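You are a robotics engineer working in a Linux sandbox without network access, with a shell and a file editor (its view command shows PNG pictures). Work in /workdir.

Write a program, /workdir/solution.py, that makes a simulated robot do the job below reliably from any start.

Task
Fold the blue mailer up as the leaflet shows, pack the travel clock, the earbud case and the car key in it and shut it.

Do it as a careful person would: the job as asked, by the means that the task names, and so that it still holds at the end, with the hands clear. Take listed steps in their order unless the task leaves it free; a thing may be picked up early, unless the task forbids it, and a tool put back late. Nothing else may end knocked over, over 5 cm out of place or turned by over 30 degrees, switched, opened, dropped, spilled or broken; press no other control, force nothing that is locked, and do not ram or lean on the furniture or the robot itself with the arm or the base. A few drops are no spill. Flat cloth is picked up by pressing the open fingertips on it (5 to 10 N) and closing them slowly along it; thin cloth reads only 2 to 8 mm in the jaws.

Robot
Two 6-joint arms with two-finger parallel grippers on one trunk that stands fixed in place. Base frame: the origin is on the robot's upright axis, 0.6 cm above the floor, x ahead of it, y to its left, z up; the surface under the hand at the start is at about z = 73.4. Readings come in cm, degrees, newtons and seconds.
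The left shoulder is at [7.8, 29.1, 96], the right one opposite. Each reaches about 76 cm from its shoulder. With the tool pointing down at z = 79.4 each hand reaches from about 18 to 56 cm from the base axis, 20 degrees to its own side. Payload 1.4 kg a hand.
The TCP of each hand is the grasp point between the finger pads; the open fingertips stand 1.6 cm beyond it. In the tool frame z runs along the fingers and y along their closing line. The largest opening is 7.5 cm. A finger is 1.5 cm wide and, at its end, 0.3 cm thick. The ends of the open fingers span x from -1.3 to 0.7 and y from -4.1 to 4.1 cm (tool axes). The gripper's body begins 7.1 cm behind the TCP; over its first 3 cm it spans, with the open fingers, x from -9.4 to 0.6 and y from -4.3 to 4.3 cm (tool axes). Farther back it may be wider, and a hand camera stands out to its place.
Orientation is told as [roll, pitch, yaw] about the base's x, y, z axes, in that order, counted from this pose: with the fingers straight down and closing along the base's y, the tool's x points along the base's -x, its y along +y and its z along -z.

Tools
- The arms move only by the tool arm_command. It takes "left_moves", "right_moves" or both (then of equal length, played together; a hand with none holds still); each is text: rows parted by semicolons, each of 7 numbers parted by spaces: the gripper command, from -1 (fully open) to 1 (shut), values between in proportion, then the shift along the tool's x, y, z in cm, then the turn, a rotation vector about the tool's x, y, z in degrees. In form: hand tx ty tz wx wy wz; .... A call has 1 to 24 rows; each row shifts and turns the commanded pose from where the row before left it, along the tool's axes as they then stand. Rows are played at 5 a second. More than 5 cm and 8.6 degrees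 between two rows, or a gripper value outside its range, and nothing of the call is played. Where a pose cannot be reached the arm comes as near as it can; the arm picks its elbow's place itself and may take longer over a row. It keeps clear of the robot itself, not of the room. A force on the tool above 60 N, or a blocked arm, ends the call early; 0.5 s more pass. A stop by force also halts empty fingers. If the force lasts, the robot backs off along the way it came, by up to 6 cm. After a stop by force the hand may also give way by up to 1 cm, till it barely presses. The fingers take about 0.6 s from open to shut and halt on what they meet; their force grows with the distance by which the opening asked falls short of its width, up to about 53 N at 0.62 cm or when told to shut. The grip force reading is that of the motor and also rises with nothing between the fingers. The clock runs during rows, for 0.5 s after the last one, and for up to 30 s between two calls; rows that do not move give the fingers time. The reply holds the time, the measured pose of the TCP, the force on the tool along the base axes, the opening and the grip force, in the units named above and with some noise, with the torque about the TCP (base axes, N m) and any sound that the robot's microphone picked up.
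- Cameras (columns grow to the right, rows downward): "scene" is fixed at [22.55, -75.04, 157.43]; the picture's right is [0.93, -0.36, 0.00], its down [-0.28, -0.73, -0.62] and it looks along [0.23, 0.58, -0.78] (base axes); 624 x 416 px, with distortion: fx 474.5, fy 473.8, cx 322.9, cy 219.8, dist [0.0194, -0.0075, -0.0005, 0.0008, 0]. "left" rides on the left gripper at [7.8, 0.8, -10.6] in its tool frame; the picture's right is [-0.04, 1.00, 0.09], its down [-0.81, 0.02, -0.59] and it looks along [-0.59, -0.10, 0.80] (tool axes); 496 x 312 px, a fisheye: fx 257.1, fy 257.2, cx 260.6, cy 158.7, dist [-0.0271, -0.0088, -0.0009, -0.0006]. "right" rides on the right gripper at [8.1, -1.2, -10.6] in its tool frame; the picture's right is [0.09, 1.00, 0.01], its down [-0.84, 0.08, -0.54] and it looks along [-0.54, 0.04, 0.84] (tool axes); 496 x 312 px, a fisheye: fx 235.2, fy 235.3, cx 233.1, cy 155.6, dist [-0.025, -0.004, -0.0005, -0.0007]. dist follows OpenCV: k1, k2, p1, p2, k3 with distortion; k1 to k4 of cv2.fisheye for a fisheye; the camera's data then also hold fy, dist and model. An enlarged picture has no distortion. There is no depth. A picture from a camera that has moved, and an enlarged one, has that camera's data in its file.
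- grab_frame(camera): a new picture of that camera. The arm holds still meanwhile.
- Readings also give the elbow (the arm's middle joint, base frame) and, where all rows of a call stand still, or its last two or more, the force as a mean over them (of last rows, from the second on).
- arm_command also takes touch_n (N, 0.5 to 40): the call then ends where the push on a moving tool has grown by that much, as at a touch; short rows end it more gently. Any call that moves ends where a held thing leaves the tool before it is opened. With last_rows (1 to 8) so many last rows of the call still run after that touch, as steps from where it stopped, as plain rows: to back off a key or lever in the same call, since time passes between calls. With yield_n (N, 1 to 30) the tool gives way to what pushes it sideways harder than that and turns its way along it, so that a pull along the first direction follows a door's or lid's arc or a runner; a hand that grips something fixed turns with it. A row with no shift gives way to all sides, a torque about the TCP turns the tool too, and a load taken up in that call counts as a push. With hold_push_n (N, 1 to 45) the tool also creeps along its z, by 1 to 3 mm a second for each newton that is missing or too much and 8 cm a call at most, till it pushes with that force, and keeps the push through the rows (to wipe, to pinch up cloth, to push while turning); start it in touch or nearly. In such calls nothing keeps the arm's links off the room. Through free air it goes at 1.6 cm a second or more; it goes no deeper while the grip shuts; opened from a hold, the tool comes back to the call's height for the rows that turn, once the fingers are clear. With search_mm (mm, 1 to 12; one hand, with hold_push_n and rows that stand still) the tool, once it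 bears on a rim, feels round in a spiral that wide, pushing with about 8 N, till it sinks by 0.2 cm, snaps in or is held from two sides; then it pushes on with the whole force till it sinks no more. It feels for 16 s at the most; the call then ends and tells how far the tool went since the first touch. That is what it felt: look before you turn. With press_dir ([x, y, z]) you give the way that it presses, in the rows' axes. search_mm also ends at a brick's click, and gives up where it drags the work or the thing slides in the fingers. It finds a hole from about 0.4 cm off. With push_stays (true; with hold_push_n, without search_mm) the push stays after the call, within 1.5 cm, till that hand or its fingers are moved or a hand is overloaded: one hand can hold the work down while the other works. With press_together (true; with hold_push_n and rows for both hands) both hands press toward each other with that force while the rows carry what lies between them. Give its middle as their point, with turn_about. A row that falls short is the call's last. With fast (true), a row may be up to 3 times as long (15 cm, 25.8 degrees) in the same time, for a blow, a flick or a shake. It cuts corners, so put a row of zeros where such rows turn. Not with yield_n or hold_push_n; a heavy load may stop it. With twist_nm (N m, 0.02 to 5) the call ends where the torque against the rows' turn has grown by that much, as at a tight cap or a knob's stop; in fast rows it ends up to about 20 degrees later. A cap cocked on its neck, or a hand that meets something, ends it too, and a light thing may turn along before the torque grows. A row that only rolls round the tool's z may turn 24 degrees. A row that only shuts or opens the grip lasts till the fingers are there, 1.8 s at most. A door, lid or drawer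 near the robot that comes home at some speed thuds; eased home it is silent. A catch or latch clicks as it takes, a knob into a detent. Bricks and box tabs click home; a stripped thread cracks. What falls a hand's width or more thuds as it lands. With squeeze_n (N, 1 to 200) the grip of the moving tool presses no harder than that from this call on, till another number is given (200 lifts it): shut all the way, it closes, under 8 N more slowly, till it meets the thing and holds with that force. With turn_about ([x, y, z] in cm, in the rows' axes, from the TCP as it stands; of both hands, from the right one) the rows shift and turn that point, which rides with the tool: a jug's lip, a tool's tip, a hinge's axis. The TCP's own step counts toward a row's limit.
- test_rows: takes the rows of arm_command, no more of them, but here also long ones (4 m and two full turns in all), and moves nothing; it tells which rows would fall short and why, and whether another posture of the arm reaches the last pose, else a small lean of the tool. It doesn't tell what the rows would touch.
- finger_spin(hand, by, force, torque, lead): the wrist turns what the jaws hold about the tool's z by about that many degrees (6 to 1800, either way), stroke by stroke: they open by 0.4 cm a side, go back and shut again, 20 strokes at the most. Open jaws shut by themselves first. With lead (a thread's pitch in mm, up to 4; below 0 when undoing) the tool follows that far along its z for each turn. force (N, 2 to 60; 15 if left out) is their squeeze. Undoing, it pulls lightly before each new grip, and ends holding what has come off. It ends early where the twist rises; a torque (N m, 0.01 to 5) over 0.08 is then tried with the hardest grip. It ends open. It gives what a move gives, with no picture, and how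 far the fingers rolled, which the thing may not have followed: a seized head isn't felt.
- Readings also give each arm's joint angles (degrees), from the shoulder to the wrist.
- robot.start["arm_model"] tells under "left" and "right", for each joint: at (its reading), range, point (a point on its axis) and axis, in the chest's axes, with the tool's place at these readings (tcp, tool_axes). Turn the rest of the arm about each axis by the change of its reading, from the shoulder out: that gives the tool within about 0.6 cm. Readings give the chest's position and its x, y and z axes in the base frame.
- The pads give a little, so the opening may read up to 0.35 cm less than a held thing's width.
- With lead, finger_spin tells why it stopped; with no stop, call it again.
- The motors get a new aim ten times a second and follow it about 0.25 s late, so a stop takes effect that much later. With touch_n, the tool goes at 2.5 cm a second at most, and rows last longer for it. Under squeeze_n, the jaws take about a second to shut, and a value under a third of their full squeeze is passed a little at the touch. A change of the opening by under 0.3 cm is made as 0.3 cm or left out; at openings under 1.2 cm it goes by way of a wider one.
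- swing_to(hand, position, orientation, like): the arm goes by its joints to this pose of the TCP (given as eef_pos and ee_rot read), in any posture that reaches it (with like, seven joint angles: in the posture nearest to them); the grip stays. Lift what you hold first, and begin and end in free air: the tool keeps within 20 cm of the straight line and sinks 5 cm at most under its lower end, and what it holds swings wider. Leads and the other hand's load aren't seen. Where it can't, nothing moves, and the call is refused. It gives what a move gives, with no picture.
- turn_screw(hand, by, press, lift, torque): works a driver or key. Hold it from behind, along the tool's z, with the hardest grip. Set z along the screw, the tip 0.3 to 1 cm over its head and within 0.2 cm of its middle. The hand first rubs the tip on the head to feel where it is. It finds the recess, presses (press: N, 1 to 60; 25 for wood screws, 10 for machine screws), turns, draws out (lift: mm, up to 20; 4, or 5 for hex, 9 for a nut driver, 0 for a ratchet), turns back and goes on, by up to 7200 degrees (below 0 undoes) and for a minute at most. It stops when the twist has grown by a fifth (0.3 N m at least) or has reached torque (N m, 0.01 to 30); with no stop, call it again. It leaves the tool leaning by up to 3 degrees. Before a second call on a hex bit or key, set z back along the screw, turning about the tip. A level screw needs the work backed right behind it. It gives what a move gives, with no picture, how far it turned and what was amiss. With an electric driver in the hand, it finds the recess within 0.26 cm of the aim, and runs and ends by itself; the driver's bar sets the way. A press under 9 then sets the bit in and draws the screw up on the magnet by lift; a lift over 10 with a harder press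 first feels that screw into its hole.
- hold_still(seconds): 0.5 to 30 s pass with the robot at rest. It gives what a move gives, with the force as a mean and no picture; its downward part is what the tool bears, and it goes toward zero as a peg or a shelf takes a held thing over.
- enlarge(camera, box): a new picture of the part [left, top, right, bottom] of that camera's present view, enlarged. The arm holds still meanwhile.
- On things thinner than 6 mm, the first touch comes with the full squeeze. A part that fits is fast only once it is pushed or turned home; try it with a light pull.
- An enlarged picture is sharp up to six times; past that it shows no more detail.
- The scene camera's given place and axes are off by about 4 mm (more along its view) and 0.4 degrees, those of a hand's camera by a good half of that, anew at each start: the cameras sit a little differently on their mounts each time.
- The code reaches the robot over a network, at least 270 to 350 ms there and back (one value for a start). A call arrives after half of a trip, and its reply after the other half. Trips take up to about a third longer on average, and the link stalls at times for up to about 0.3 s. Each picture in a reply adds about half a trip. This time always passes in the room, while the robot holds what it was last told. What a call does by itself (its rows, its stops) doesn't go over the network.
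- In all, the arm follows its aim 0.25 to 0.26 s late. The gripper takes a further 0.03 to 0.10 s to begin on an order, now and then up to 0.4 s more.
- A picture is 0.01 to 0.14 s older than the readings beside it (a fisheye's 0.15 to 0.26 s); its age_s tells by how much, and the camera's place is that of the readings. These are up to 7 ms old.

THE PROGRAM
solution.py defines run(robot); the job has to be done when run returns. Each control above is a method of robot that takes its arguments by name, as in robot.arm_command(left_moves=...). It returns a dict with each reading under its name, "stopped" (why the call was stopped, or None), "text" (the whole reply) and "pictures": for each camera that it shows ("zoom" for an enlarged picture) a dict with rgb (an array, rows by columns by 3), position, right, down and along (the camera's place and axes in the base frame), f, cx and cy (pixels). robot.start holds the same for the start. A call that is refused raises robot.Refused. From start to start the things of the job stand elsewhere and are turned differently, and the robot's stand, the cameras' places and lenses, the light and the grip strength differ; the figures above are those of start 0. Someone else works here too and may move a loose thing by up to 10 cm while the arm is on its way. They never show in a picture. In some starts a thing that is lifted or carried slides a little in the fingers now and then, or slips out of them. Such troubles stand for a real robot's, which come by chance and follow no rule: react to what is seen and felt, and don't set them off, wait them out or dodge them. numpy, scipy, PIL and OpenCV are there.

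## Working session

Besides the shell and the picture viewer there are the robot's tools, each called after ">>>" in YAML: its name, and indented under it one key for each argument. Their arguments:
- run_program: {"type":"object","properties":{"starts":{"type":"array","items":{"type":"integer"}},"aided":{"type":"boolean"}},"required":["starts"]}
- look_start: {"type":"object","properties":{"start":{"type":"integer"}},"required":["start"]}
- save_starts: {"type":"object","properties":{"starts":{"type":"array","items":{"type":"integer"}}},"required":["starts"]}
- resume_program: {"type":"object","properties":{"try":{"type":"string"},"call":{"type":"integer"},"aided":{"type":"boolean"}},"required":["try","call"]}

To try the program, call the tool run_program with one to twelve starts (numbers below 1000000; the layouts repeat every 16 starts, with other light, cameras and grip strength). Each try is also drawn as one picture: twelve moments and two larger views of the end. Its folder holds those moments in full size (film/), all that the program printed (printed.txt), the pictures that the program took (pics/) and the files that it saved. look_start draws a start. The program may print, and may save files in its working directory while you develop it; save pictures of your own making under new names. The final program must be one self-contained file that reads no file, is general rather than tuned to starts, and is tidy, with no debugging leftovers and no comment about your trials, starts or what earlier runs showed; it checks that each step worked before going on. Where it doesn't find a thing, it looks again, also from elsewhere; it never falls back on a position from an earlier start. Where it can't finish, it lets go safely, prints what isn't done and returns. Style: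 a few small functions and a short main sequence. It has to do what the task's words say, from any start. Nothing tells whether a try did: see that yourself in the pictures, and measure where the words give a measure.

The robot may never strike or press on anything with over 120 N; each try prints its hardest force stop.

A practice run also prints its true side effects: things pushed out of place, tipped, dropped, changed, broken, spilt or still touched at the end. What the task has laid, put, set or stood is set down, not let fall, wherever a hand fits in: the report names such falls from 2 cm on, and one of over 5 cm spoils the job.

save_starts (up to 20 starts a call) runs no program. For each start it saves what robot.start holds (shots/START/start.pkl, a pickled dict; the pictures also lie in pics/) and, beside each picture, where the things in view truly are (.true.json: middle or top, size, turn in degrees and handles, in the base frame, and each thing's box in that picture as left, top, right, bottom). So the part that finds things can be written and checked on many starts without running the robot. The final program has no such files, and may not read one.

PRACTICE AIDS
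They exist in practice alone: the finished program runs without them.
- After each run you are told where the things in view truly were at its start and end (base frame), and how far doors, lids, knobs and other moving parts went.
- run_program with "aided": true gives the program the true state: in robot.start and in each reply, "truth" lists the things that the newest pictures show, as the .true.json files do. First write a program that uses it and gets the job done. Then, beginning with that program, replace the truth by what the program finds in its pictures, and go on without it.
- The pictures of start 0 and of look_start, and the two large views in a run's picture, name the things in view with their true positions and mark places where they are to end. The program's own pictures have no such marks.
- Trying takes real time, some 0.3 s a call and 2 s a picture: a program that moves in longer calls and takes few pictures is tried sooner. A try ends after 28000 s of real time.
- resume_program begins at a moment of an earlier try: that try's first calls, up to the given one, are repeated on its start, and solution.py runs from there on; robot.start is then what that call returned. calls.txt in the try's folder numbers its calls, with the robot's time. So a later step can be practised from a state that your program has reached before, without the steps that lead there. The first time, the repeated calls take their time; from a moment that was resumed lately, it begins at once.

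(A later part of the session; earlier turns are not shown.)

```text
To raise the lid again: a pose is out of reach
Stopped: could not raise the lid again. Not done: shut the lid.

start 95: the program ran to its end; ended at 1430 s after 781 calls; force stops 0; side effects: none; picture: runs/120_start95/film.png
truly, at the start (base frame, cm): blue mailer middle [30.6, 3.0, 73.8], turned -88.0 degrees; travel clock middle [55.2, -21.8, 74.6], turned -13.0 degrees; blue mailer inside top [31.0, 3.0, 74.0], turned -88.0 degrees; earbud case middle [46.9, 23.8, 74.7], turned -118.0 degrees; car key middle [37.6, 34.8, 74.5], turned 159.0 degrees; blue mailer front wall middle [21.6, 2.7, 73.8], turned to 0.0 degrees (shut 90.0, open 0.0); blue mailer right front ear middle [22.0, -9.4, 73.8], turned to -0.0 degrees (shut 90.0, open 0.0); blue mailer right outer wall middle [31.0, -10.0, 73.8], turned to -0.0 degrees (shut 90.0, open 0.0); blue mailer right wall top middle [31.1, -13.5, 73.8], turned to 0.0 degrees (shut 90.0, open 0.0); blue mailer back wall middle [39.6, 3.2, 73.8], turned to -0.0 degrees (shut 90.0, open 0.0); blue mailer right back ear middle [39.9, -8.9, 73.8], turned to 0.0 degrees (shut 90.0, open 0.0); blue mailer right inner wall middle [31.2, -16.9, 73.8], turned to 0.0 degrees (shut 90.0, open 0.0); blue mailer left front ear middle [21.3, 14.8, 73.8], turned to -0.0 degrees (shut 90.0, open 0.0); blue mailer left outer wall middle [30.2, 16.0, 73.8], turned to -0.0 degrees (shut 90.0, open 0.0); blue mailer left wall top middle [30.1, 19.4, 73.8], turned to 0.0 degrees (shut 90.0, open 0.0); blue mailer left inner wall middle [30.0, 22.9, 73.8], turned to 0.0 degrees (shut 90.0, open 0.0)
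truly, at the end (base frame, cm): blue mailer middle [40.2, 0.7, 73.8], turned -88.0 degrees; blue mailer left wall top middle [39.9, 10.2, 80.2], turned to 78.4 degrees (shut 90.0, open 0.0); blue mailer right wall top middle [40.5, -8.8, 80.2], turned to 77.1 degrees (shut 90.0, open 0.0); blue mailer left outer wall middle [39.9, 10.5, 77.0], turned to 89.7 degrees (shut 90.0, open 0.0); blue mailer left lid wing middle [40.0, 9.3, 77.6], turned to 91.8 degrees (shut 90.0, open 0.0); blue mailer left inner wall middle [39.9, 9.8, 77.2], turned to 100.8 degrees (shut 90.0, open 0.0); blue mailer right outer wall middle [40.5, -9.1, 77.0], turned to 89.7 degrees (shut 90.0, open 0.0); blue mailer right lid wing middle [40.5, -7.9, 77.6], turned to 91.9 degrees (shut 90.0, open 0.0); blue mailer right inner wall middle [40.5, -8.4, 77.2], turned to 102.1 degrees (shut 90.0, open 0.0); blue mailer lid middle [40.2, 0.7, 79.9], turned to 91.1 degrees (shut 90.0, open 0.0); blue mailer front wall middle [34.3, 0.5, 76.9], turned to 89.2 degrees (shut 90.0, open 0.0); blue mailer tuck flap middle [34.6, 0.5, 76.8], turned to 88.5 degrees (shut 90.0, open 0.0); blue mailer back wall middle [46.0, 0.9, 77.0], turned to 91.2 degrees (shut 90.0, open 0.0)
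truly, parts that move: blue mailer front wall turns from 90 (shut) to 0 (open) degrees: 0 at the start, 0 to 90.9 on the way, 89.2 at the end; blue mailer right front ear turns from 90 (shut) to 0 (open) degrees: -0 at the start, -0 to 165.2 on the way, 89.5 at the end; blue mailer right outer wall turns from 90 (shut) to 0 (open) degrees: -0 at the start, -0.1 to 90.4 on the way, 89.7 at the end; blue mailer right wall top turns from 90 (shut) to 0 (open) degrees: 0 at the start, -1.3 to 79 on the way, 77.1 at the end; blue mailer back wall turns from 90 (shut) to 0 (open) degrees: -0 at the start, -0 to 162 on the way, 91.2 at the end; blue mailer right back ear turns from 90 (shut) to 0 (open) degrees: 0 at the start, -78.9 to 171.5 on the way, 89.5 at the end; blue mailer right inner wall turns from 90 (shut) to 0 (open) degrees: 0 at the start, 0 to 117.8 on the way, 102.1 at the end; blue mailer left front ear turns from 90 (shut) to 0 (open) degrees: -0 at the start, -0 to 164.8 on the way, 89.5 at the end
The mailer is folded, packed and shut.

start 96: the program ran to its end; ended at 1535 s after 821 calls; force stops 0; side effects: none; picture: runs/120_start96/film.png
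truly, at the start (base frame, cm): blue mailer middle [46.4, -9.7, 73.6], turned -19.0 degrees; travel clock middle [44.8, -46.6, 74.3], turned -26.0 degrees; blue mailer inside top [46.5, -9.3, 73.7], turned -19.0 degrees; earbud case middle [61.3, 28.1, 74.4], turned 6.0 degrees; car key middle [39.0, 36.4, 74.3], turned -29.0 degrees; blue mailer left inner wall middle [27.6, -3.2, 73.6], turned to 0.0 degrees (shut 90.0, open 0.0); blue mailer left wall top middle [30.8, -4.3, 73.6], turned to -0.0 degrees (shut 90.0, open 0.0); blue mailer left back ear middle [37.9, 2.7, 73.6], turned to 0.0 degrees (shut 90.0, open 0.0); blue mailer left outer wall middle [34.1, -5.4, 73.6], turned to -0.0 degrees (shut 90.0, open 0.0); blue mailer left lid wing middle [41.9, 10.9, 73.6], turned to 0.0 degrees (shut 90.0, open 0.0); blue mailer left front ear middle [32.0, -14.1, 73.6], turned to -0.0 degrees (shut 90.0, open 0.0); blue mailer back wall middle [49.4, -1.1, 73.6], turned to -0.0 degrees (shut 90.0, open 0.0); blue mailer lid middle [52.3, 7.3, 73.6], turned to -0.0 degrees (shut 90.0, open 0.0); blue mailer tuck flap middle [55.0, 15.3, 73.6], turned to -0.0 degrees (shut 90.0, open 0.0); blue mailer front wall middle [43.4, -18.2, 73.6], turned to 0.0 degrees (shut 90.0, open 0.0); blue mailer right front ear middle [54.9, -22.1, 73.6], turned to -0.0 degrees (shut 90.0, open 0.0)
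truly, at the end (base frame, cm): blue mailer middle [40.1, 1.1, 73.6], turned -88.0 degrees; blue mailer left wall top middle [39.7, 10.6, 79.9], turned to 81.9 degrees (shut 90.0, open 0.0); blue mailer right wall top middle [40.5, -8.4, 79.9], turned to 81.6 degrees (shut 90.0, open 0.0); blue mailer left outer wall middle [39.7, 10.9, 76.8], turned to 89.6 degrees (shut 90.0, open 0.0); blue mailer left lid wing middle [39.8, 9.7, 77.3], turned to 92.1 degrees (shut 90.0, open 0.0); blue mailer left inner wall middle [39.7, 10.2, 76.9], turned to 97.4 degrees (shut 90.0, open 0.0); blue mailer right outer wall middle [40.5, -8.7, 76.8], turned to 89.6 degrees (shut 90.0, open 0.0); blue mailer right lid wing middle [40.5, -7.5, 77.3], turned to 91.9 degrees (shut 90.0, open 0.0); blue mailer right inner wall middle [40.5, -8.0, 76.9], turned to 97.7 degrees (shut 90.0, open 0.0); blue mailer lid middle [40.1, 1.1, 79.6], turned to 91.1 degrees (shut 90.0, open 0.0); blue mailer front wall middle [34.1, 0.9, 76.7], turned to 89.2 degrees (shut 90.0, open 0.0); blue mailer tuck flap middle [34.4, 0.9, 76.6], turned to 88.5 degrees (shut 90.0, open 0.0); blue mailer back wall middle [45.9, 1.3, 76.7], turned to 91.2 degrees (shut 90.0, open 0.0)
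truly, parts that move: blue mailer left inner wall turns from 90 (shut) to 0 (open) degrees: 0 at the start, -0.1 to 107.9 on the way, 97.4 at the end; blue mailer left wall top turns from 90 (shut) to 0 (open) degrees: -0 at the start, -1.2 to 97.6 on the way, 81.9 at the end; blue mailer left back ear turns from 90 (shut) to 0 (open) degrees: 0 at the start, -78.9 to 161.8 on the way, 89.5 at the end; blue mailer left outer wall turns from 90 (shut) to 0 (open) degrees: -0 at the start, -0 to 90.4 on the way, 89.6 at the end; blue mailer left lid wing turns from 90 (shut) to 0 (open) degrees: 0 at the start, 0 to 172 on the way, 92.1 at the end; blue mailer left front ear turns from 90 (shut) to 0 (open) degrees: -0 at the start, -0 to 165.9 on the way, 89.5 at the end; blue mailer back wall turns from 90 (shut) to 0 (open) degrees: -0 at the start, -0.1 to 161.9 on the way, 91.2 at the end; blue mailer lid turns from 90 (shut) to 0 (open) degrees: -0 at the start, -34.1 to 91.1 on the way, 91.1 at the end
To pack the earbud case: the earbud case lay too far out to take
To pack the car key: the car key is not in the jaws
To pack the car key: the car key is not in the jaws
To pack the car key: the car key has moved
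The mailer is folded, packed and shut.

start 97: the program ran to its end; ended at 1448 s after 777 calls; force stops 0; side effects: none; picture: runs/120_start97/film.png
truly, at the start (base frame, cm): blue mailer middle [38.7, 1.2, 74.9], turned 134.0 degrees; travel clock middle [47.5, 41.3, 75.7], turned -116.0 degrees; blue mailer inside top [38.5, 0.9, 75.0], turned 134.0 degrees; earbud case middle [32.5, 33.0, 75.9], turned -58.0 degrees; car key middle [49.3, -26.0, 75.6], turned 49.0 degrees; blue mailer back wall middle [32.2, -5.1, 74.9], turned to -0.0 degrees (shut 90.0, open 0.0); blue mailer right front ear middle [36.7, 16.1, 74.9], turned to -0.0 degrees (shut 90.0, open 0.0); blue mailer right back ear middle [23.9, 3.7, 74.9], turned to 0.0 degrees (shut 90.0, open 0.0); blue mailer lid middle [25.8, -11.3, 74.9], turned to -0.0 degrees (shut 90.0, open 0.0); blue mailer right lid wing middle [18.1, -3.4, 74.9], turned to 0.0 degrees (shut 90.0, open 0.0); blue mailer right wall top middle [27.3, 13.0, 74.9], turned to 0.0 degrees (shut 90.0, open 0.0); blue mailer right inner wall middle [24.9, 15.5, 74.9], turned to 0.0 degrees (shut 90.0, open 0.0); blue mailer right outer wall middle [29.7, 10.5, 74.9], turned to -0.0 degrees (shut 90.0, open 0.0); blue mailer tuck flap middle [19.7, -17.2, 74.9], turned to -0.0 degrees (shut 90.0, open 0.0); blue mailer front wall middle [45.2, 7.4, 74.9], turned to 0.0 degrees (shut 90.0, open 0.0); blue mailer left back ear middle [40.8, -13.8, 74.9], turned to 0.0 degrees (shut 90.0, open 0.0)
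truly, at the end (base frame, cm): blue mailer middle [41.3, 8.3, 74.9], turned -107.0 degrees; blue mailer left wall top middle [44.2, 17.4, 81.2], turned to 81.3 degrees (shut 90.0, open 0.0); blue mailer front wall middle [35.7, 10.1, 78.0], turned to 89.3 degrees (shut 90.0, open 0.0); blue mailer tuck flap middle [36.0, 10.0, 77.9], turned to 88.1 degrees (shut 90.0, open 0.0); blue mailer lid middle [41.4, 8.3, 81.0], turned to 91.5 degrees (shut 90.0, open 0.0); blue mailer left lid wing middle [44.0, 16.5, 78.6], turned to 91.4 degrees (shut 90.0, open 0.0); blue mailer left inner wall middle [44.1, 17.0, 78.2], turned to 98.0 degrees (shut 90.0, open 0.0); blue mailer left outer wall middle [44.3, 17.7, 78.1], turned to 89.6 degrees (shut 90.0, open 0.0); blue mailer right wall top middle [38.5, -0.8, 81.2], turned to 81.2 degrees (shut 90.0, open 0.0); blue mailer right outer wall middle [38.4, -1.1, 78.1], turned to 89.6 degrees (shut 90.0, open 0.0); blue mailer right lid wing middle [38.9, 0.1, 78.6], turned to 92.0 degrees (shut 90.0, open 0.0); blue mailer right inner wall middle [38.6, -0.4, 78.2], turned to 98.1 degrees (shut 90.0, open 0.0); blue mailer back wall middle [46.9, 6.6, 78.1], turned to 90.8 degrees (shut 90.0, open 0.0)
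truly, parts that move: blue mailer back wall turns from 90 (shut) to 0 (open) degrees: -0 at the start, -0 to 161.9 on the way, 90.8 at the end; blue mailer right front ear turns from 90 (shut) to 0 (open) degrees: -0 at the start, -0 to 164.7 on the way, 89.5 at the end; blue mailer right back ear turns from 90 (shut) to 0 (open) degrees: 0 at the start, -78.9 to 162.3 on the way, 89.5 at the end; blue mailer lid turns from 90 (shut) to 0 (open) degrees: -0 at the start, -34.9 to 91.5 on the way, 91.5 at the end; blue mailer right lid wing turns from 90 (shut) to 0 (open) degrees: 0 at the start, 0 to 172 on the way, 92 at the end; blue mailer right wall top turns from 90 (shut) to 0 (open) degrees: 0 at the start, -1.4 to 98.9 on the way, 81.2 at the end; blue mailer right inner wall turns from 90 (shut) to 0 (open) degrees: 0 at the start, 0 to 98.8 on the way, 98.1 at the end; blue mailer right outer wall turns from 90 (shut) to 0 (open) degrees: -0 at the start, -0 to 90.4 on the way, 89.6 at the end
The mailer is folded, packed and shut.

start 98: the program ran to its end; ended at 1454 s after 757 calls; force stops 0; side effects: none; picture: runs/120_start98/film.png
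truly, at the start (base frame, cm): blue mailer middle [41.0, -8.5, 74.6], turned 156.0 degrees; travel clock middle [41.0, 29.2, 75.3], turned 43.0 degrees; blue mailer inside top [40.8, -8.8, 74.7], turned 156.0 degrees; earbud case middle [32.4, -47.2, 75.4], turned -59.0 degrees; car key middle [48.2, 14.0, 75.3], turned 43.0 degrees; blue mailer lid middle [33.6, -24.8, 74.6], turned to -0.0 degrees (shut 90.0, open 0.0); blue mailer back wall middle [37.2, -16.7, 74.6], turned to -0.0 degrees (shut 90.0, open 0.0); blue mailer right lid wing middle [23.5, -20.4, 74.6], turned to 0.0 degrees (shut 90.0, open 0.0); blue mailer tuck flap middle [30.1, -32.6, 74.6], turned to -0.0 degrees (shut 90.0, open 0.0); blue mailer right front ear middle [33.6, 4.6, 74.6], turned to -0.0 degrees (shut 90.0, open 0.0); blue mailer right back ear middle [26.2, -11.6, 74.6], turned to 0.0 degrees (shut 90.0, open 0.0); blue mailer left lid wing middle [43.6, -29.4, 74.6], turned to 0.0 degrees (shut 90.0, open 0.0); blue mailer left back ear middle [48.3, -21.6, 74.6], turned to 0.0 degrees (shut 90.0, open 0.0); blue mailer right wall top middle [25.9, -1.7, 74.6], turned to 0.0 degrees (shut 90.0, open 0.0); blue mailer right outer wall middle [29.1, -3.1, 74.6], turned to -0.0 degrees (shut 90.0, open 0.0); blue mailer right inner wall middle [22.8, -0.3, 74.6], turned to 0.0 degrees (shut 90.0, open 0.0)
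truly, at the end (base frame, cm): blue mailer middle [40.0, 0.0, 74.6], turned -92.0 degrees; blue mailer right wall top middle [39.6, -9.5, 80.9], turned to 81.1 degrees (shut 90.0, open 0.0); blue mailer left wall top middle [40.3, 9.5, 80.9], turned to 81.8 degrees (shut 90.0, open 0.0); blue mailer right outer wall middle [39.6, -9.8, 77.7], turned to 89.6 degrees (shut 90.0, open 0.0); blue mailer right lid wing middle [39.7, -8.6, 78.3], turned to 92.1 degrees (shut 90.0, open 0.0); blue mailer right inner wall middle [39.6, -9.1, 77.9], turned to 98.2 degrees (shut 90.0, open 0.0); blue mailer left outer wall middle [40.3, 9.9, 77.7], turned to 89.6 degrees (shut 90.0, open 0.0); blue mailer left inner wall middle [40.3, 9.1, 77.9], turned to 97.5 degrees (shut 90.0, open 0.0); blue mailer lid middle [40.0, 0.0, 80.6], turned to 91.1 degrees (shut 90.0, open 0.0); blue mailer front wall middle [34.0, 0.2, 77.7], turned to 89.2 degrees (shut 90.0, open 0.0); blue mailer tuck flap middle [34.3, 0.2, 77.6], turned to 88.5 degrees (shut 90.0, open 0.0); blue mailer back wall middle [45.8, -0.2, 77.7], turned to 91.2 degrees (shut 90.0, open 0.0)
truly, parts that move: blue mailer lid turns from 90 (shut) to 0 (open) degrees: -0 at the start, -32.8 to 91.1 on the way, 91.1 at the end; blue mailer back wall turns from 90 (shut) to 0 (open) degrees: -0 at the start, -0 to 161.5 on the way, 91.2 at the end; blue mailer right lid wing turns from 90 (shut) to 0 (open) degrees: 0 at the start, 0 to 172 on the way, 92.1 at the end; blue mailer tuck flap turns from 90 (shut) to 0 (open) degrees: -0 at the start, -39.1 to 119.7 on the way, 88.5 at the end; blue mailer right front ear turns from 90 (shut) to 0 (open) degrees: -0 at the start, -0 to 164.2 on the way, 89.5 at the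 end; blue mailer right back ear turns from 90 (shut) to 0 (open) degrees: 0 at the start, -78.8 to 162.1 on the way, 89.5 at the end; blue mailer left lid wing turns from 90 (shut) to 0 (open) degrees: 0 at the start, 0 to 172 on the way, 92.1 at the end; blue mailer left back ear turns from 90 (shut) to 0 (open) degrees: 0 at the start, -78.8 to 172 on the way, 89.5 at the end
The mailer is folded, packed and shut.

start 99: the program ran to its end; ended at 1521 s after 804 calls; force stops 0; side effects: none; picture: runs/120_start99/film.png
truly, at the start (base frame, cm): blue mailer middle [35.9, 3.2, 74.3], turned -28.0 degrees; travel clock middle [57.9, 32.2, 75.0], turned 135.0 degrees; blue mailer inside top [36.1, 3.6, 74.5], turned -28.0 degrees; earbud case middle [42.0, -22.6, 75.2], turned 22.0 degrees; car key middle [37.5, 34.1, 75.0], turned -110.0 degrees; blue mailer front wall middle [31.7, -4.7, 74.3], turned to 0.0 degrees (shut 90.0, open 0.0); blue mailer left front ear middle [21.0, 1.1, 74.3], turned to -0.0 degrees (shut 90.0, open 0.0); blue mailer left outer wall middle [24.5, 9.4, 74.3], turned to -0.0 degrees (shut 90.0, open 0.0); blue mailer left lid wing middle [34.8, 24.3, 74.3], turned to 0.0 degrees (shut 90.0, open 0.0); blue mailer left back ear middle [29.5, 16.8, 74.3], turned to 0.0 degrees (shut 90.0, open 0.0); blue mailer right front ear middle [42.4, -10.4, 74.3], turned to -0.0 degrees (shut 90.0, open 0.0); blue mailer left wall top middle [21.4, 11.0, 74.3], turned to -0.0 degrees (shut 90.0, open 0.0); blue mailer left inner wall middle [18.4, 12.7, 74.3], turned to -0.0 degrees (shut 90.0, open 0.0); blue mailer lid middle [44.5, 19.0, 74.3], turned to -0.0 degrees (shut 90.0, open 0.0); blue mailer back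 wall middle [40.2, 11.2, 74.3], turned to -0.0 degrees (shut 90.0, open 0.0); blue mailer right outer wall middle [47.4, -3.0, 74.3], turned to -0.0 degrees (shut 90.0, open 0.0)
truly, at the end (base frame, cm): blue mailer middle [41.1, -7.2, 74.3], turned -70.0 degrees; blue mailer right wall top middle [44.3, -16.2, 80.7], turned to 80.9 degrees (shut 90.0, open 0.0); blue mailer right front ear middle [41.2, -17.3, 77.4], turned to 89.5 degrees (shut 90.0, open 0.0); blue mailer front wall middle [35.5, -9.2, 77.5], turned to 89.3 degrees (shut 90.0, open 0.0); blue mailer tuck flap middle [35.8, -9.1, 77.4], turned to 88.4 degrees (shut 90.0, open 0.0); blue mailer lid middle [41.2, -7.2, 80.4], turned to 91.2 degrees (shut 90.0, open 0.0); blue mailer right lid wing middle [44.1, -15.3, 78.1], turned to 92.3 degrees (shut 90.0, open 0.0); blue mailer right inner wall middle [44.2, -15.8, 77.6], turned to 98.4 degrees (shut 90.0, open 0.0); blue mailer right outer wall middle [44.4, -16.5, 77.5], turned to 89.6 degrees (shut 90.0, open 0.0); blue mailer left wall top middle [37.9, 1.8, 80.7], turned to 82.5 degrees (shut 90.0, open 0.0); blue mailer left outer wall middle [37.8, 2.1, 77.5], turned to 89.6 degrees (shut 90.0, open 0.0); blue mailer left inner wall middle [38.1, 1.4, 77.6], turned to 96.8 degrees (shut 90.0, open 0.0); blue mailer left lid wing middle [38.3, 0.9, 78.1], turned to 92.1 degrees (shut 90.0, open 0.0); blue mailer back wall middle [46.6, -5.3, 77.5], turned to 91.1 degrees (shut 90.0, open 0.0)
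truly, parts that move: blue mailer front wall turns from 90 (shut) to 0 (open) degrees: 0 at the start, 0 to 91.2 on the way, 89.3 at the end; blue mailer left front ear turns from 90 (shut) to 0 (open) degrees: -0 at the start, -0 to 164.8 on the way, 89.5 at the end; blue mailer left outer wall turns from 90 (shut) to 0 (open) degrees: -0 at the start, -0.4 to 90.4 on the way, 89.6 at the end; blue mailer left lid wing turns from 90 (shut) to 0 (open) degrees: 0 at the start, 0 to 172 on the way, 92.1 at the end; blue mailer left back ear turns from 90 (shut) to 0 (open) degrees: 0 at the start, -78.9 to 158.3 on the way, 89.5 at the end; blue mailer right front ear turns from 90 (shut) to 0 (open) degrees: -0 at the start, -0 to 165.2 on the way, 89.5 at the end; blue mailer left wall top turns from 90 (shut) to 0 (open) degrees: -0 at the start, -1.6 to 92.4 on the way, 82.5 at the end; blue mailer left inner wall turns from 90 (shut) to 0 (open) degrees: -0 at the start, -0 to 102.3 on the way, 96.8 at the end
The mailer is folded, packed and shut.

start 212: the program ran to its end; ended at 1690 s after 889 calls; force stops 1, the hardest at 60 N; side effects: none; picture: runs/120_start212/film.png
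truly, at the start (base frame, cm): blue mailer middle [35.0, -4.7, 74.8], turned -98.0 degrees; travel clock middle [38.6, -32.9, 75.5], turned 42.0 degrees; blue mailer inside top [35.4, -4.7, 74.9], turned -98.0 degrees; earbud case middle [41.7, 24.9, 75.7], turned -108.0 degrees; car key middle [32.5, 30.9, 75.5], turned 95.0 degrees; blue mailer left front ear middle [27.8, 8.5, 74.8], turned to -0.0 degrees (shut 90.0, open 0.0); blue mailer left wall top middle [37.2, 11.7, 74.8], turned to 0.0 degrees (shut 90.0, open 0.0); blue mailer left inner wall middle [37.7, 15.1, 74.8], turned to 0.0 degrees (shut 90.0, open 0.0); blue mailer left outer wall middle [36.7, 8.2, 74.8], turned to -0.0 degrees (shut 90.0, open 0.0); blue mailer front wall middle [26.0, -3.5, 74.8], turned to 0.0 degrees (shut 90.0, open 0.0); blue mailer right front ear middle [24.5, -15.5, 74.8], turned to -0.0 degrees (shut 90.0, open 0.0); blue mailer left back ear middle [45.5, 6.1, 74.8], turned to 0.0 degrees (shut 90.0, open 0.0); blue mailer right outer wall middle [33.2, -17.6, 74.8], turned to -0.0 degrees (shut 90.0, open 0.0); blue mailer right wall top middle [32.8, -21.0, 74.8], turned to 0.0 degrees (shut 90.0, open 0.0); blue mailer back wall middle [44.0, -5.9, 74.8], turned to -0.0 degrees (shut 90.0, open 0.0); blue mailer right inner wall middle [32.3, -24.4, 74.8], turned to 0.0 degrees (shut 90.0, open 0.0)
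truly, at the end (base frame, cm): blue mailer middle [47.2, 27.4, 74.8], turned -125.0 degrees; blue mailer right wall top middle [41.8, 19.6, 81.1], turned to 82.8 degrees (shut 90.0, open 0.0); blue mailer right lid wing middle [42.3, 20.2, 78.5], turned to 89.1 degrees (shut 90.0, open 0.0); blue mailer right outer wall middle [41.6, 19.3, 77.9], turned to 89.6 degrees (shut 90.0, open 0.0); blue mailer right inner wall middle [42.0, 19.9, 78.1], turned to 96.4 degrees (shut 90.0, open 0.0); blue mailer lid middle [47.3, 27.4, 80.8], turned to 91.4 degrees (shut 90.0, open 0.0); blue mailer front wall middle [42.4, 30.8, 77.9], turned to 89.6 degrees (shut 90.0, open 0.0); blue mailer tuck flap middle [42.6, 30.6, 77.8], turned to 88.1 degrees (shut 90.0, open 0.0); blue mailer back wall middle [52.0, 24.1, 77.9], turned to 90.9 degrees (shut 90.0, open 0.0); blue mailer left wall top middle [52.7, 35.2, 81.1], turned to 79.1 degrees (shut 90.0, open 0.0); blue mailer left lid wing middle [52.3, 34.5, 78.5], turned to 90.4 degrees (shut 90.0, open 0.0); blue mailer left inner wall middle [52.4, 34.9, 78.1], turned to 100.2 degrees (shut 90.0, open 0.0); blue mailer left outer wall middle [52.9, 35.5, 77.9], turned to 89.7 degrees (shut 90.0, open 0.0)
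truly, parts that move: blue mailer left front ear turns from 90 (shut) to 0 (open) degrees: -0 at the start, -0 to 164.8 on the way, 89.5 at the end; blue mailer left wall top turns from 90 (shut) to 0 (open) degrees: 0 at the start, -2.5 to 82 on the way, 79.1 at the end; blue mailer left inner wall turns from 90 (shut) to 0 (open) degrees: 0 at the start, -0.1 to 110.6 on the way, 100.2 at the end; blue mailer left outer wall turns from 90 (shut) to 0 (open) degrees: -0 at the start, -0 to 90.4 on the way, 89.7 at the end; blue mailer front wall turns from 90 (shut) to 0 (open) degrees: 0 at the start, 0 to 91.2 on the way, 89.6 at the end; blue mailer right front ear turns from 90 (shut) to 0 (open) degrees: -0 at the start, -0 to 167.2 on the way, 89.5 at the end; blue mailer left back ear turns from 90 (shut) to 0 (open) degrees: 0 at the start, -78.9 to 172 on the way, 89.5 at the end; blue mailer right outer wall turns from 90 (shut) to 0 (open) degrees: -0 at the start, -0 to 90.4 on the way, 89.6 at the end
To pack the travel clock: the travel clock has moved
To shut the lid: stopped in row 1 (left hand): the force on the tool passed its limit at 60 N (the readings are from after the stop); the commanded pose is now the measured one
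The mailer is folded, packed and shut.

start 213: the program ran to its end; ended at 1668 s after 884 calls; force stops 0; side effects: none; picture: runs/120_start213/film.png
truly, at the start (base frame, cm): blue mailer middle [40.4, 3.4, 74.9], turned 67.0 degrees; travel clock middle [33.0, 50.4, 75.6], turned -67.0 degrees; blue mailer inside top [40.1, 3.5, 75.0], turned 67.0 degrees; earbud case middle [56.9, -20.5, 75.8], turned -88.0 degrees; car key middle [33.3, 37.8, 75.6], turned 10.0 degrees; blue mailer right lid wing middle [28.1, 20.5, 74.9], turned to 0.0 degrees (shut 90.0, open 0.0); blue mailer right back ear middle [36.9, 18.0, 74.9], turned to 0.0 degrees (shut 90.0, open 0.0); blue mailer lid middle [23.9, 10.3, 74.9], turned to -0.0 degrees (shut 90.0, open 0.0); blue mailer tuck flap middle [16.0, 13.5, 74.9], turned to -0.0 degrees (shut 90.0, open 0.0); blue mailer right wall top middle [46.8, 18.6, 74.9], turned to 0.0 degrees (shut 90.0, open 0.0); blue mailer right inner wall middle [48.1, 21.7, 74.9], turned to 0.0 degrees (shut 90.0, open 0.0); blue mailer right outer wall middle [45.4, 15.3, 74.9], turned to -0.0 degrees (shut 90.0, open 0.0); blue mailer back wall middle [32.1, 6.8, 74.9], turned to -0.0 degrees (shut 90.0, open 0.0); blue mailer left inner wall middle [32.8, -15.0, 74.9], turned to 0.0 degrees (shut 90.0, open 0.0); blue mailer left wall top middle [34.1, -11.9, 74.9], turned to 0.0 degrees (shut 90.0, open 0.0); blue mailer left lid wing middle [19.6, 0.1, 74.9], turned to 0.0 degrees (shut 90.0, open 0.0)
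truly, at the end (base frame, cm): blue mailer middle [39.7, -17.9, 74.9], turned -75.0 degrees; blue mailer lid middle [39.7, -17.9, 81.0], turned to 91.1 degrees (shut 90.0, open 0.0); blue mailer front wall middle [34.0, -19.4, 78.0], turned to 89.2 degrees (shut 90.0, open 0.0); blue mailer tuck flap middle [34.3, -19.3, 77.9], turned to 88.5 degrees (shut 90.0, open 0.0); blue mailer left wall top middle [37.3, -8.7, 81.2], turned to 81.0 degrees (shut 90.0, open 0.0); blue mailer right wall top middle [42.1, -27.1, 81.3], turned to 77.9 degrees (shut 90.0, open 0.0); blue mailer right lid wing middle [42.0, -26.2, 78.6], turned to 92.0 degrees (shut 90.0, open 0.0); blue mailer left inner wall middle [37.4, -9.0, 78.2], turned to 98.3 degrees (shut 90.0, open 0.0); blue mailer right inner wall middle [42.0, -26.7, 78.2], turned to 101.3 degrees (shut 90.0, open 0.0); blue mailer left outer wall middle [37.2, -8.4, 78.1], turned to 89.6 degrees (shut 90.0, open 0.0); blue mailer right outer wall middle [42.2, -27.4, 78.1], turned to 89.7 degrees (shut 90.0, open 0.0); blue mailer back wall middle [45.4, -16.4, 78.1], turned to 91.2 degrees (shut 90.0, open 0.0)
truly, parts that move: blue mailer right lid wing turns from 90 (shut) to 0 (open) degrees: 0 at the start, -1.3 to 172 on the way, 92 at the end; blue mailer right back ear turns from 90 (shut) to 0 (open) degrees: 0 at the start, -78.8 to 169.7 on the way, 89.5 at the end; blue mailer lid turns from 90 (shut) to 0 (open) degrees: -0 at the start, -34.6 to 91.1 on the way, 91.1 at the end; blue mailer tuck flap turns from 90 (shut) to 0 (open) degrees: -0 at the start, -48.2 to 111.3 on the way, 88.5 at the end; blue mailer right wall top turns from 90 (shut) to 0 (open) degrees: 0 at the start, -2.8 to 80.2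 on the way, 77.9 at the end; blue mailer right inner wall turns from 90 (shut) to 0 (open) degrees: 0 at the start, 0 to 114.6 on the way, 101.3 at the end; blue mailer right outer wall turns from 90 (shut) to 0 (open) degrees: -0 at the start, -0 to 90.4 on the way, 89.7 at the end; blue mailer back wall turns from 90 (shut) to 0 (open) degrees: -0 at the start, -0.1 to 161.5 on the way, 91.2 at the end
To move the earbud case out of the way: the earbud case is not in the jaws
To move the earbud case out of the way: the earbud case has moved
The mailer is folded, packed and shut.

start 215: the program ran to its end; ended at 1703 s after 884 calls; force stops 0; side effects: none; picture: runs/120_start215/film.png
truly, at the start (base frame, cm): blue mailer middle [46.9, -29.9, 74.8], turned -45.0 degrees; travel clock middle [53.5, -2.4, 75.6], turned 61.0 degrees; blue mailer inside top [47.2, -29.6, 75.0], turned -45.0 degrees; earbud case middle [51.2, 7.0, 75.8], turned 103.0 degrees; car key middle [37.8, -56.0, 75.5], turned -100.0 degrees; blue mailer left front ear middle [32.1, -27.6, 74.8], turned to -0.0 degrees (shut 90.0, open 0.0); blue mailer left wall top middle [35.2, -18.2, 74.8], turned to -0.0 degrees (shut 90.0, open 0.0); blue mailer left outer wall middle [37.7, -20.7, 74.8], turned to -0.0 degrees (shut 90.0, open 0.0); blue mailer left inner wall middle [32.8, -15.8, 74.8], turned to 0.0 degrees (shut 90.0, open 0.0); blue mailer front wall middle [40.6, -36.3, 74.8], turned to 0.0 degrees (shut 90.0, open 0.0); blue mailer left back ear middle [44.6, -15.0, 74.8], turned to 0.0 degrees (shut 90.0, open 0.0); blue mailer back wall middle [53.3, -23.4, 74.8], turned to -0.0 degrees (shut 90.0, open 0.0); blue mailer right front ear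 middle [49.2, -44.7, 74.8], turned to -0.0 degrees (shut 90.0, open 0.0); blue mailer right outer wall middle [56.2, -39.0, 74.8], turned to -0.0 degrees (shut 90.0, open 0.0); blue mailer left lid wing middle [51.8, -9.3, 74.8], turned to 0.0 degrees (shut 90.0, open 0.0); blue mailer right wall top middle [58.6, -41.5, 74.8], turned to 0.0 degrees (shut 90.0, open 0.0)
truly, at the end (base frame, cm): blue mailer middle [45.3, -22.1, 74.8], turned 1.0 degrees; travel clock middle [39.8, -19.2, 75.9], turned -179.0 degrees; blue mailer inside top [45.3, -21.7, 75.0], turned 1.0 degrees; earbud case middle [51.8, -19.6, 76.1], turned -179.0 degrees; car key middle [45.8, -20.1, 75.8], turned 1.0 degrees; blue mailer left lid wing middle [36.7, -21.6, 84.6], turned to 91.7 degrees (shut 90.0, open 0.0); blue mailer tuck flap middle [45.4, -25.5, 91.0], turned to 46.0 degrees (shut 90.0, open 0.0); blue mailer left wall top middle [35.8, -22.2, 81.2], turned to 81.2 degrees (shut 90.0, open 0.0); blue mailer lid middle [45.3, -19.5, 85.8], turned to 35.2 degrees (shut 90.0, open 0.0); blue mailer left outer wall middle [35.5, -22.2, 78.0], turned to 89.6 degrees (shut 90.0, open 0.0); blue mailer left inner wall middle [36.2, -22.2, 78.1], turned to 98.1 degrees (shut 90.0, open 0.0); blue mailer left back ear middle [35.8, -19.0, 77.9], turned to 89.5 degrees (shut 90.0, open 0.0); blue mailer back wall middle [45.3, -16.2, 78.0], turned to 89.9 degrees (shut 90.0, open 0.0); blue mailer front wall middle [45.4, -28.0, 78.0], turned to 90.6 degrees (shut 90.0, open 0.0); blue mailer right lid wing middle [54.1, -21.3, 84.6], turned to 89.4 degrees (shut 90.0, open 0.0); blue mailer right wall top middle [54.9, -21.9, 81.2], turned to 80.9 degrees (shut 90.0, open 0.0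)
truly, parts that move: blue mailer left front ear turns from 90 (shut) to 0 (open) degrees: -0 at the start, -0 to 164.4 on the way, 89.5 at the end; blue mailer left wall top turns from 90 (shut) to 0 (open) degrees: -0 at the start, -1.5 to 98.4 on the way, 81.2 at the end; blue mailer left outer wall turns from 90 (shut) to 0 (open) degrees: -0 at the start, -0.6 to 90.3 on the way, 89.6 at the end; blue mailer left inner wall turns from 90 (shut) to 0 (open) degrees: 0 at the start, 0 to 109.5 on the way, 98.1 at the end; blue mailer front wall turns from 90 (shut) to 0 (open) degrees: 0 at the start, 0 to 91.2 on the way, 90.6 at the end; blue mailer left back ear turns from 90 (shut) to 0 (open) degrees: 0 at the start, -78.9 to 163.4 on the way, 89.5 at the end; blue mailer back wall turns from 90 (shut) to 0 (open) degrees: -0 at the start, -0.1 to 161.6 on the way, 89.9 at the end; blue mailer right front ear turns from 90 (shut) to 0 (open) degrees: -0 at the start, -0 to 165.1 on the way, 89.5 at the end
To pack the car key: the car key has moved
To raise the lid again: a pose is out of reach
To raise the lid again: a pose is out of reach
Stopped: could not raise the lid again. Not done: shut the lid.

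start 217: the program ran to its end; ended at 1627 s after 837 calls; force stops 1, the hardest at 74 N; side effects: none; picture: runs/120_start217/film.png
truly, at the start (base frame, cm): blue mailer middle [45.7, -8.9, 74.5], turned -32.0 degrees; travel clock middle [33.7, 18.9, 75.3], turned 125.0 degrees; blue mailer inside top [45.9, -8.6, 74.7], turned -32.0 degrees; earbud case middle [45.5, 25.3, 75.5], turned 83.0 degrees; car key middle [28.8, -40.8, 75.2], turned -50.0 degrees; blue mailer left inner wall middle [28.9, 1.7, 74.5], turned to 0.0 degrees (shut 90.0, open 0.0); blue mailer left back ear middle [40.2, 5.1, 74.5], turned to 0.0 degrees (shut 90.0, open 0.0); blue mailer left wall top middle [31.8, -0.1, 74.5], turned to 0.0 degrees (shut 90.0, open 0.0); blue mailer left lid wing middle [46.0, 12.2, 74.5], turned to 0.0 degrees (shut 90.0, open 0.0); blue mailer left outer wall middle [34.7, -2.0, 74.5], turned to -0.0 degrees (shut 90.0, open 0.0); blue mailer left front ear middle [30.7, -10.0, 74.5], turned to -0.0 degrees (shut 90.0, open 0.0); blue mailer front wall middle [40.9, -16.5, 74.5], turned to 0.0 degrees (shut 90.0, open 0.0); blue mailer back wall middle [50.6, -1.2, 74.5], turned to -0.0 degrees (shut 90.0, open 0.0); blue mailer lid middle [55.3, 6.3, 74.5], turned to -0.0 degrees (shut 90.0, open 0.0); blue mailer right front ear middle [51.2, -22.9, 74.5], turned to -0.0 degrees (shut 90.0, open 0.0); blue mailer tuck flap middle [59.8, 13.5, 74.5], turned to -0.0 degrees (shut 90.0, open 0.0)
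truly, at the end (base frame, cm): blue mailer middle [49.8, -17.4, 74.5], turned -45.0 degrees; blue mailer left wall top middle [43.1, -10.6, 80.9], turned to 83.3 degrees (shut 90.0, open 0.0); blue mailer front wall middle [45.6, -21.6, 77.7], turned to 89.2 degrees (shut 90.0, open 0.0); blue mailer tuck flap middle [45.8, -21.3, 77.6], turned to 88.5 degrees (shut 90.0, open 0.0); blue mailer left lid wing middle [43.7, -11.2, 78.3], turned to 91.9 degrees (shut 90.0, open 0.0); blue mailer left inner wall middle [43.3, -10.9, 77.8], turned to 96.0 degrees (shut 90.0, open 0.0); blue mailer left outer wall middle [42.8, -10.4, 77.7], turned to 89.6 degrees (shut 90.0, open 0.0); blue mailer lid middle [49.8, -17.3, 80.6], turned to 91.1 degrees (shut 90.0, open 0.0); blue mailer right wall top middle [56.5, -24.1, 80.9], turned to 81.9 degrees (shut 90.0, open 0.0); blue mailer right front ear middle [54.1, -26.4, 77.6], turned to 89.5 degrees (shut 90.0, open 0.0); blue mailer back wall middle [53.9, -13.2, 77.7], turned to 91.2 degrees (shut 90.0, open 0.0); blue mailer right lid wing middle [56.0, -23.5, 78.3], turned to 89.1 degrees (shut 90.0, open 0.0); blue mailer right inner wall middle [56.2, -23.8, 77.8], turned to 97.4 degrees (shut 90.0, open 0.0); blue mailer right outer wall middle [56.7, -24.3, 77.7], turned to 89.6 degrees (shut 90.0, open 0.0)
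truly, parts that move: blue mailer left inner wall turns from 90 (shut) to 0 (open) degrees: 0 at the start, 0 to 99.2 on the way, 96 at the end; blue mailer left back ear turns from 90 (shut) to 0 (open) degrees: 0 at the start, -78.9 to 162 on the way, 89.5 at the end; blue mailer left wall top turns from 90 (shut) to 0 (open) degrees: 0 at the start, -1.3 to 98.7 on the way, 83.3 at the end; blue mailer left lid wing turns from 90 (shut) to 0 (open) degrees: 0 at the start, 0 to 172 on the way, 91.9 at the end; blue mailer left outer wall turns from 90 (shut) to 0 (open) degrees: -0 at the start, -0 to 90.4 on the way, 89.6 at the end; blue mailer left front ear turns from 90 (shut) to 0 (open) degrees: -0 at the start, -0 to 165.9 on the way, 89.5 at the end; blue mailer front wall turns from 90 (shut) to 0 (open) degrees: 0 at the start, 0 to 91.2 on the way, 89.2 at the end; blue mailer back wall turns from 90 (shut) to 0 (open) degrees: -0 at the start, -0 to 161.6 on the way, 91.2 at the end
To shut the lid: stopped in row 2 (right hand): the force on the tool passed its limit at 74 N (the readings are from after the stop); the commanded pose is now the measured one
The mailer is folded, packed and shut.
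```

```bash
cd /workdir; cp solution_final_v3.py solution.py; python3 dev/before_shut.py 120; cat dev/before_shut.py; cat dev/pm.py
```

```text
120_start92 [(745, 28)]
120_start93 [(799, 28)]
120_start94 [(709, 28)]
120_start95 [(746, 28)]
120_start96 [(785, 29)]
120_start97 [(690, 28), (742, 28)]
120_start98 [(722, 28)]
120_start99 [(717, 28), (769, 28)]
120_start212 [(763, 24), (854, 28)]
120_start213 [(747, 28), (798, 28), (849, 28)]
120_start215 [(773, 28)]
120_start217 [(802, 28)]
"""the last hand picture before the first closing move of each try of a batch; prints the number of closing moves"""
import sys,glob,subprocess
args=[]
for d in sorted(glob.glob('/workdir/runs/%s_*'%sys.argv[1]),key=lambda d:int(d.split('start')[1])):
    L=[l.split() for l in open(d+'/calls.txt')]; P=[int(l[0]) for l in L if l[-1]!='arm_command']
    gaps=[(a,b-a) for a,b in zip(P,P[1:]) if b-a>22 and a>len(L)-230]
    print(d.split('/')[-1],gaps); args+=[d.split('/')[-1],str(gaps[0][0]-1)]
subprocess.run(['python3','/workdir/dev/pm.py','w400']+args)
"""pm.py run n n ... : montage of the run's own pictures by call number"""
import sys,glob,cv2,numpy as np
from PIL import Image
OFF=1; ims=[]; run=None; W=520; cols=4
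for a in sys.argv[1:]:
    if '_' in a: run=a; continue
    if a[0]=='w': W=int(a[1:]); cols=2000//W; continue
    C=[int(l.split()[0]) for l in open('/workdir/runs/%s/calls.txt'%run) if l.split()[-1] in('enlarge','grab_frame')]; F=sorted(glob.glob('/workdir/runs/%s/pics/*.png'%run),key=lambda f:int(f.split('/')[-1].split('_')[0])); f=F[C.index(int(a))-len(C)]; i=np.array(Image.open(f).convert('RGB')); s=min(W/i.shape[1],W*.72/i.shape[0])
    ims.append(cv2.putText(np.uint8(255*(cv2.resize(i,None,fx=s,fy=s,interpolation=cv2.INTER_AREA)/255)**.75),a,(2,14),0,.5,(255,255,0)))
H=max(i.shape[0] for i in ims); cols=min(cols,len(ims)); O=np.zeros((H*-(-len(ims)//cols),W*cols,3),'u1')
for k,i in enumerate(ims): O[k//cols*H:,k%cols*W:][:i.shape[0],:i.shape[1]]=i
Image.fromarray(O).save('/workdir/pics/a.png')
```

```bash
cd /workdir; tail -150 runs/120_start94/calls.txt | cut -c1-110 | awk '{print $1,$2,$3,$4,$5,$6,$7}' | cut -c1-60 | paste - - - | column -t -s $'\t' | cut -c1-200
```

```text
bash: column: command not found
```

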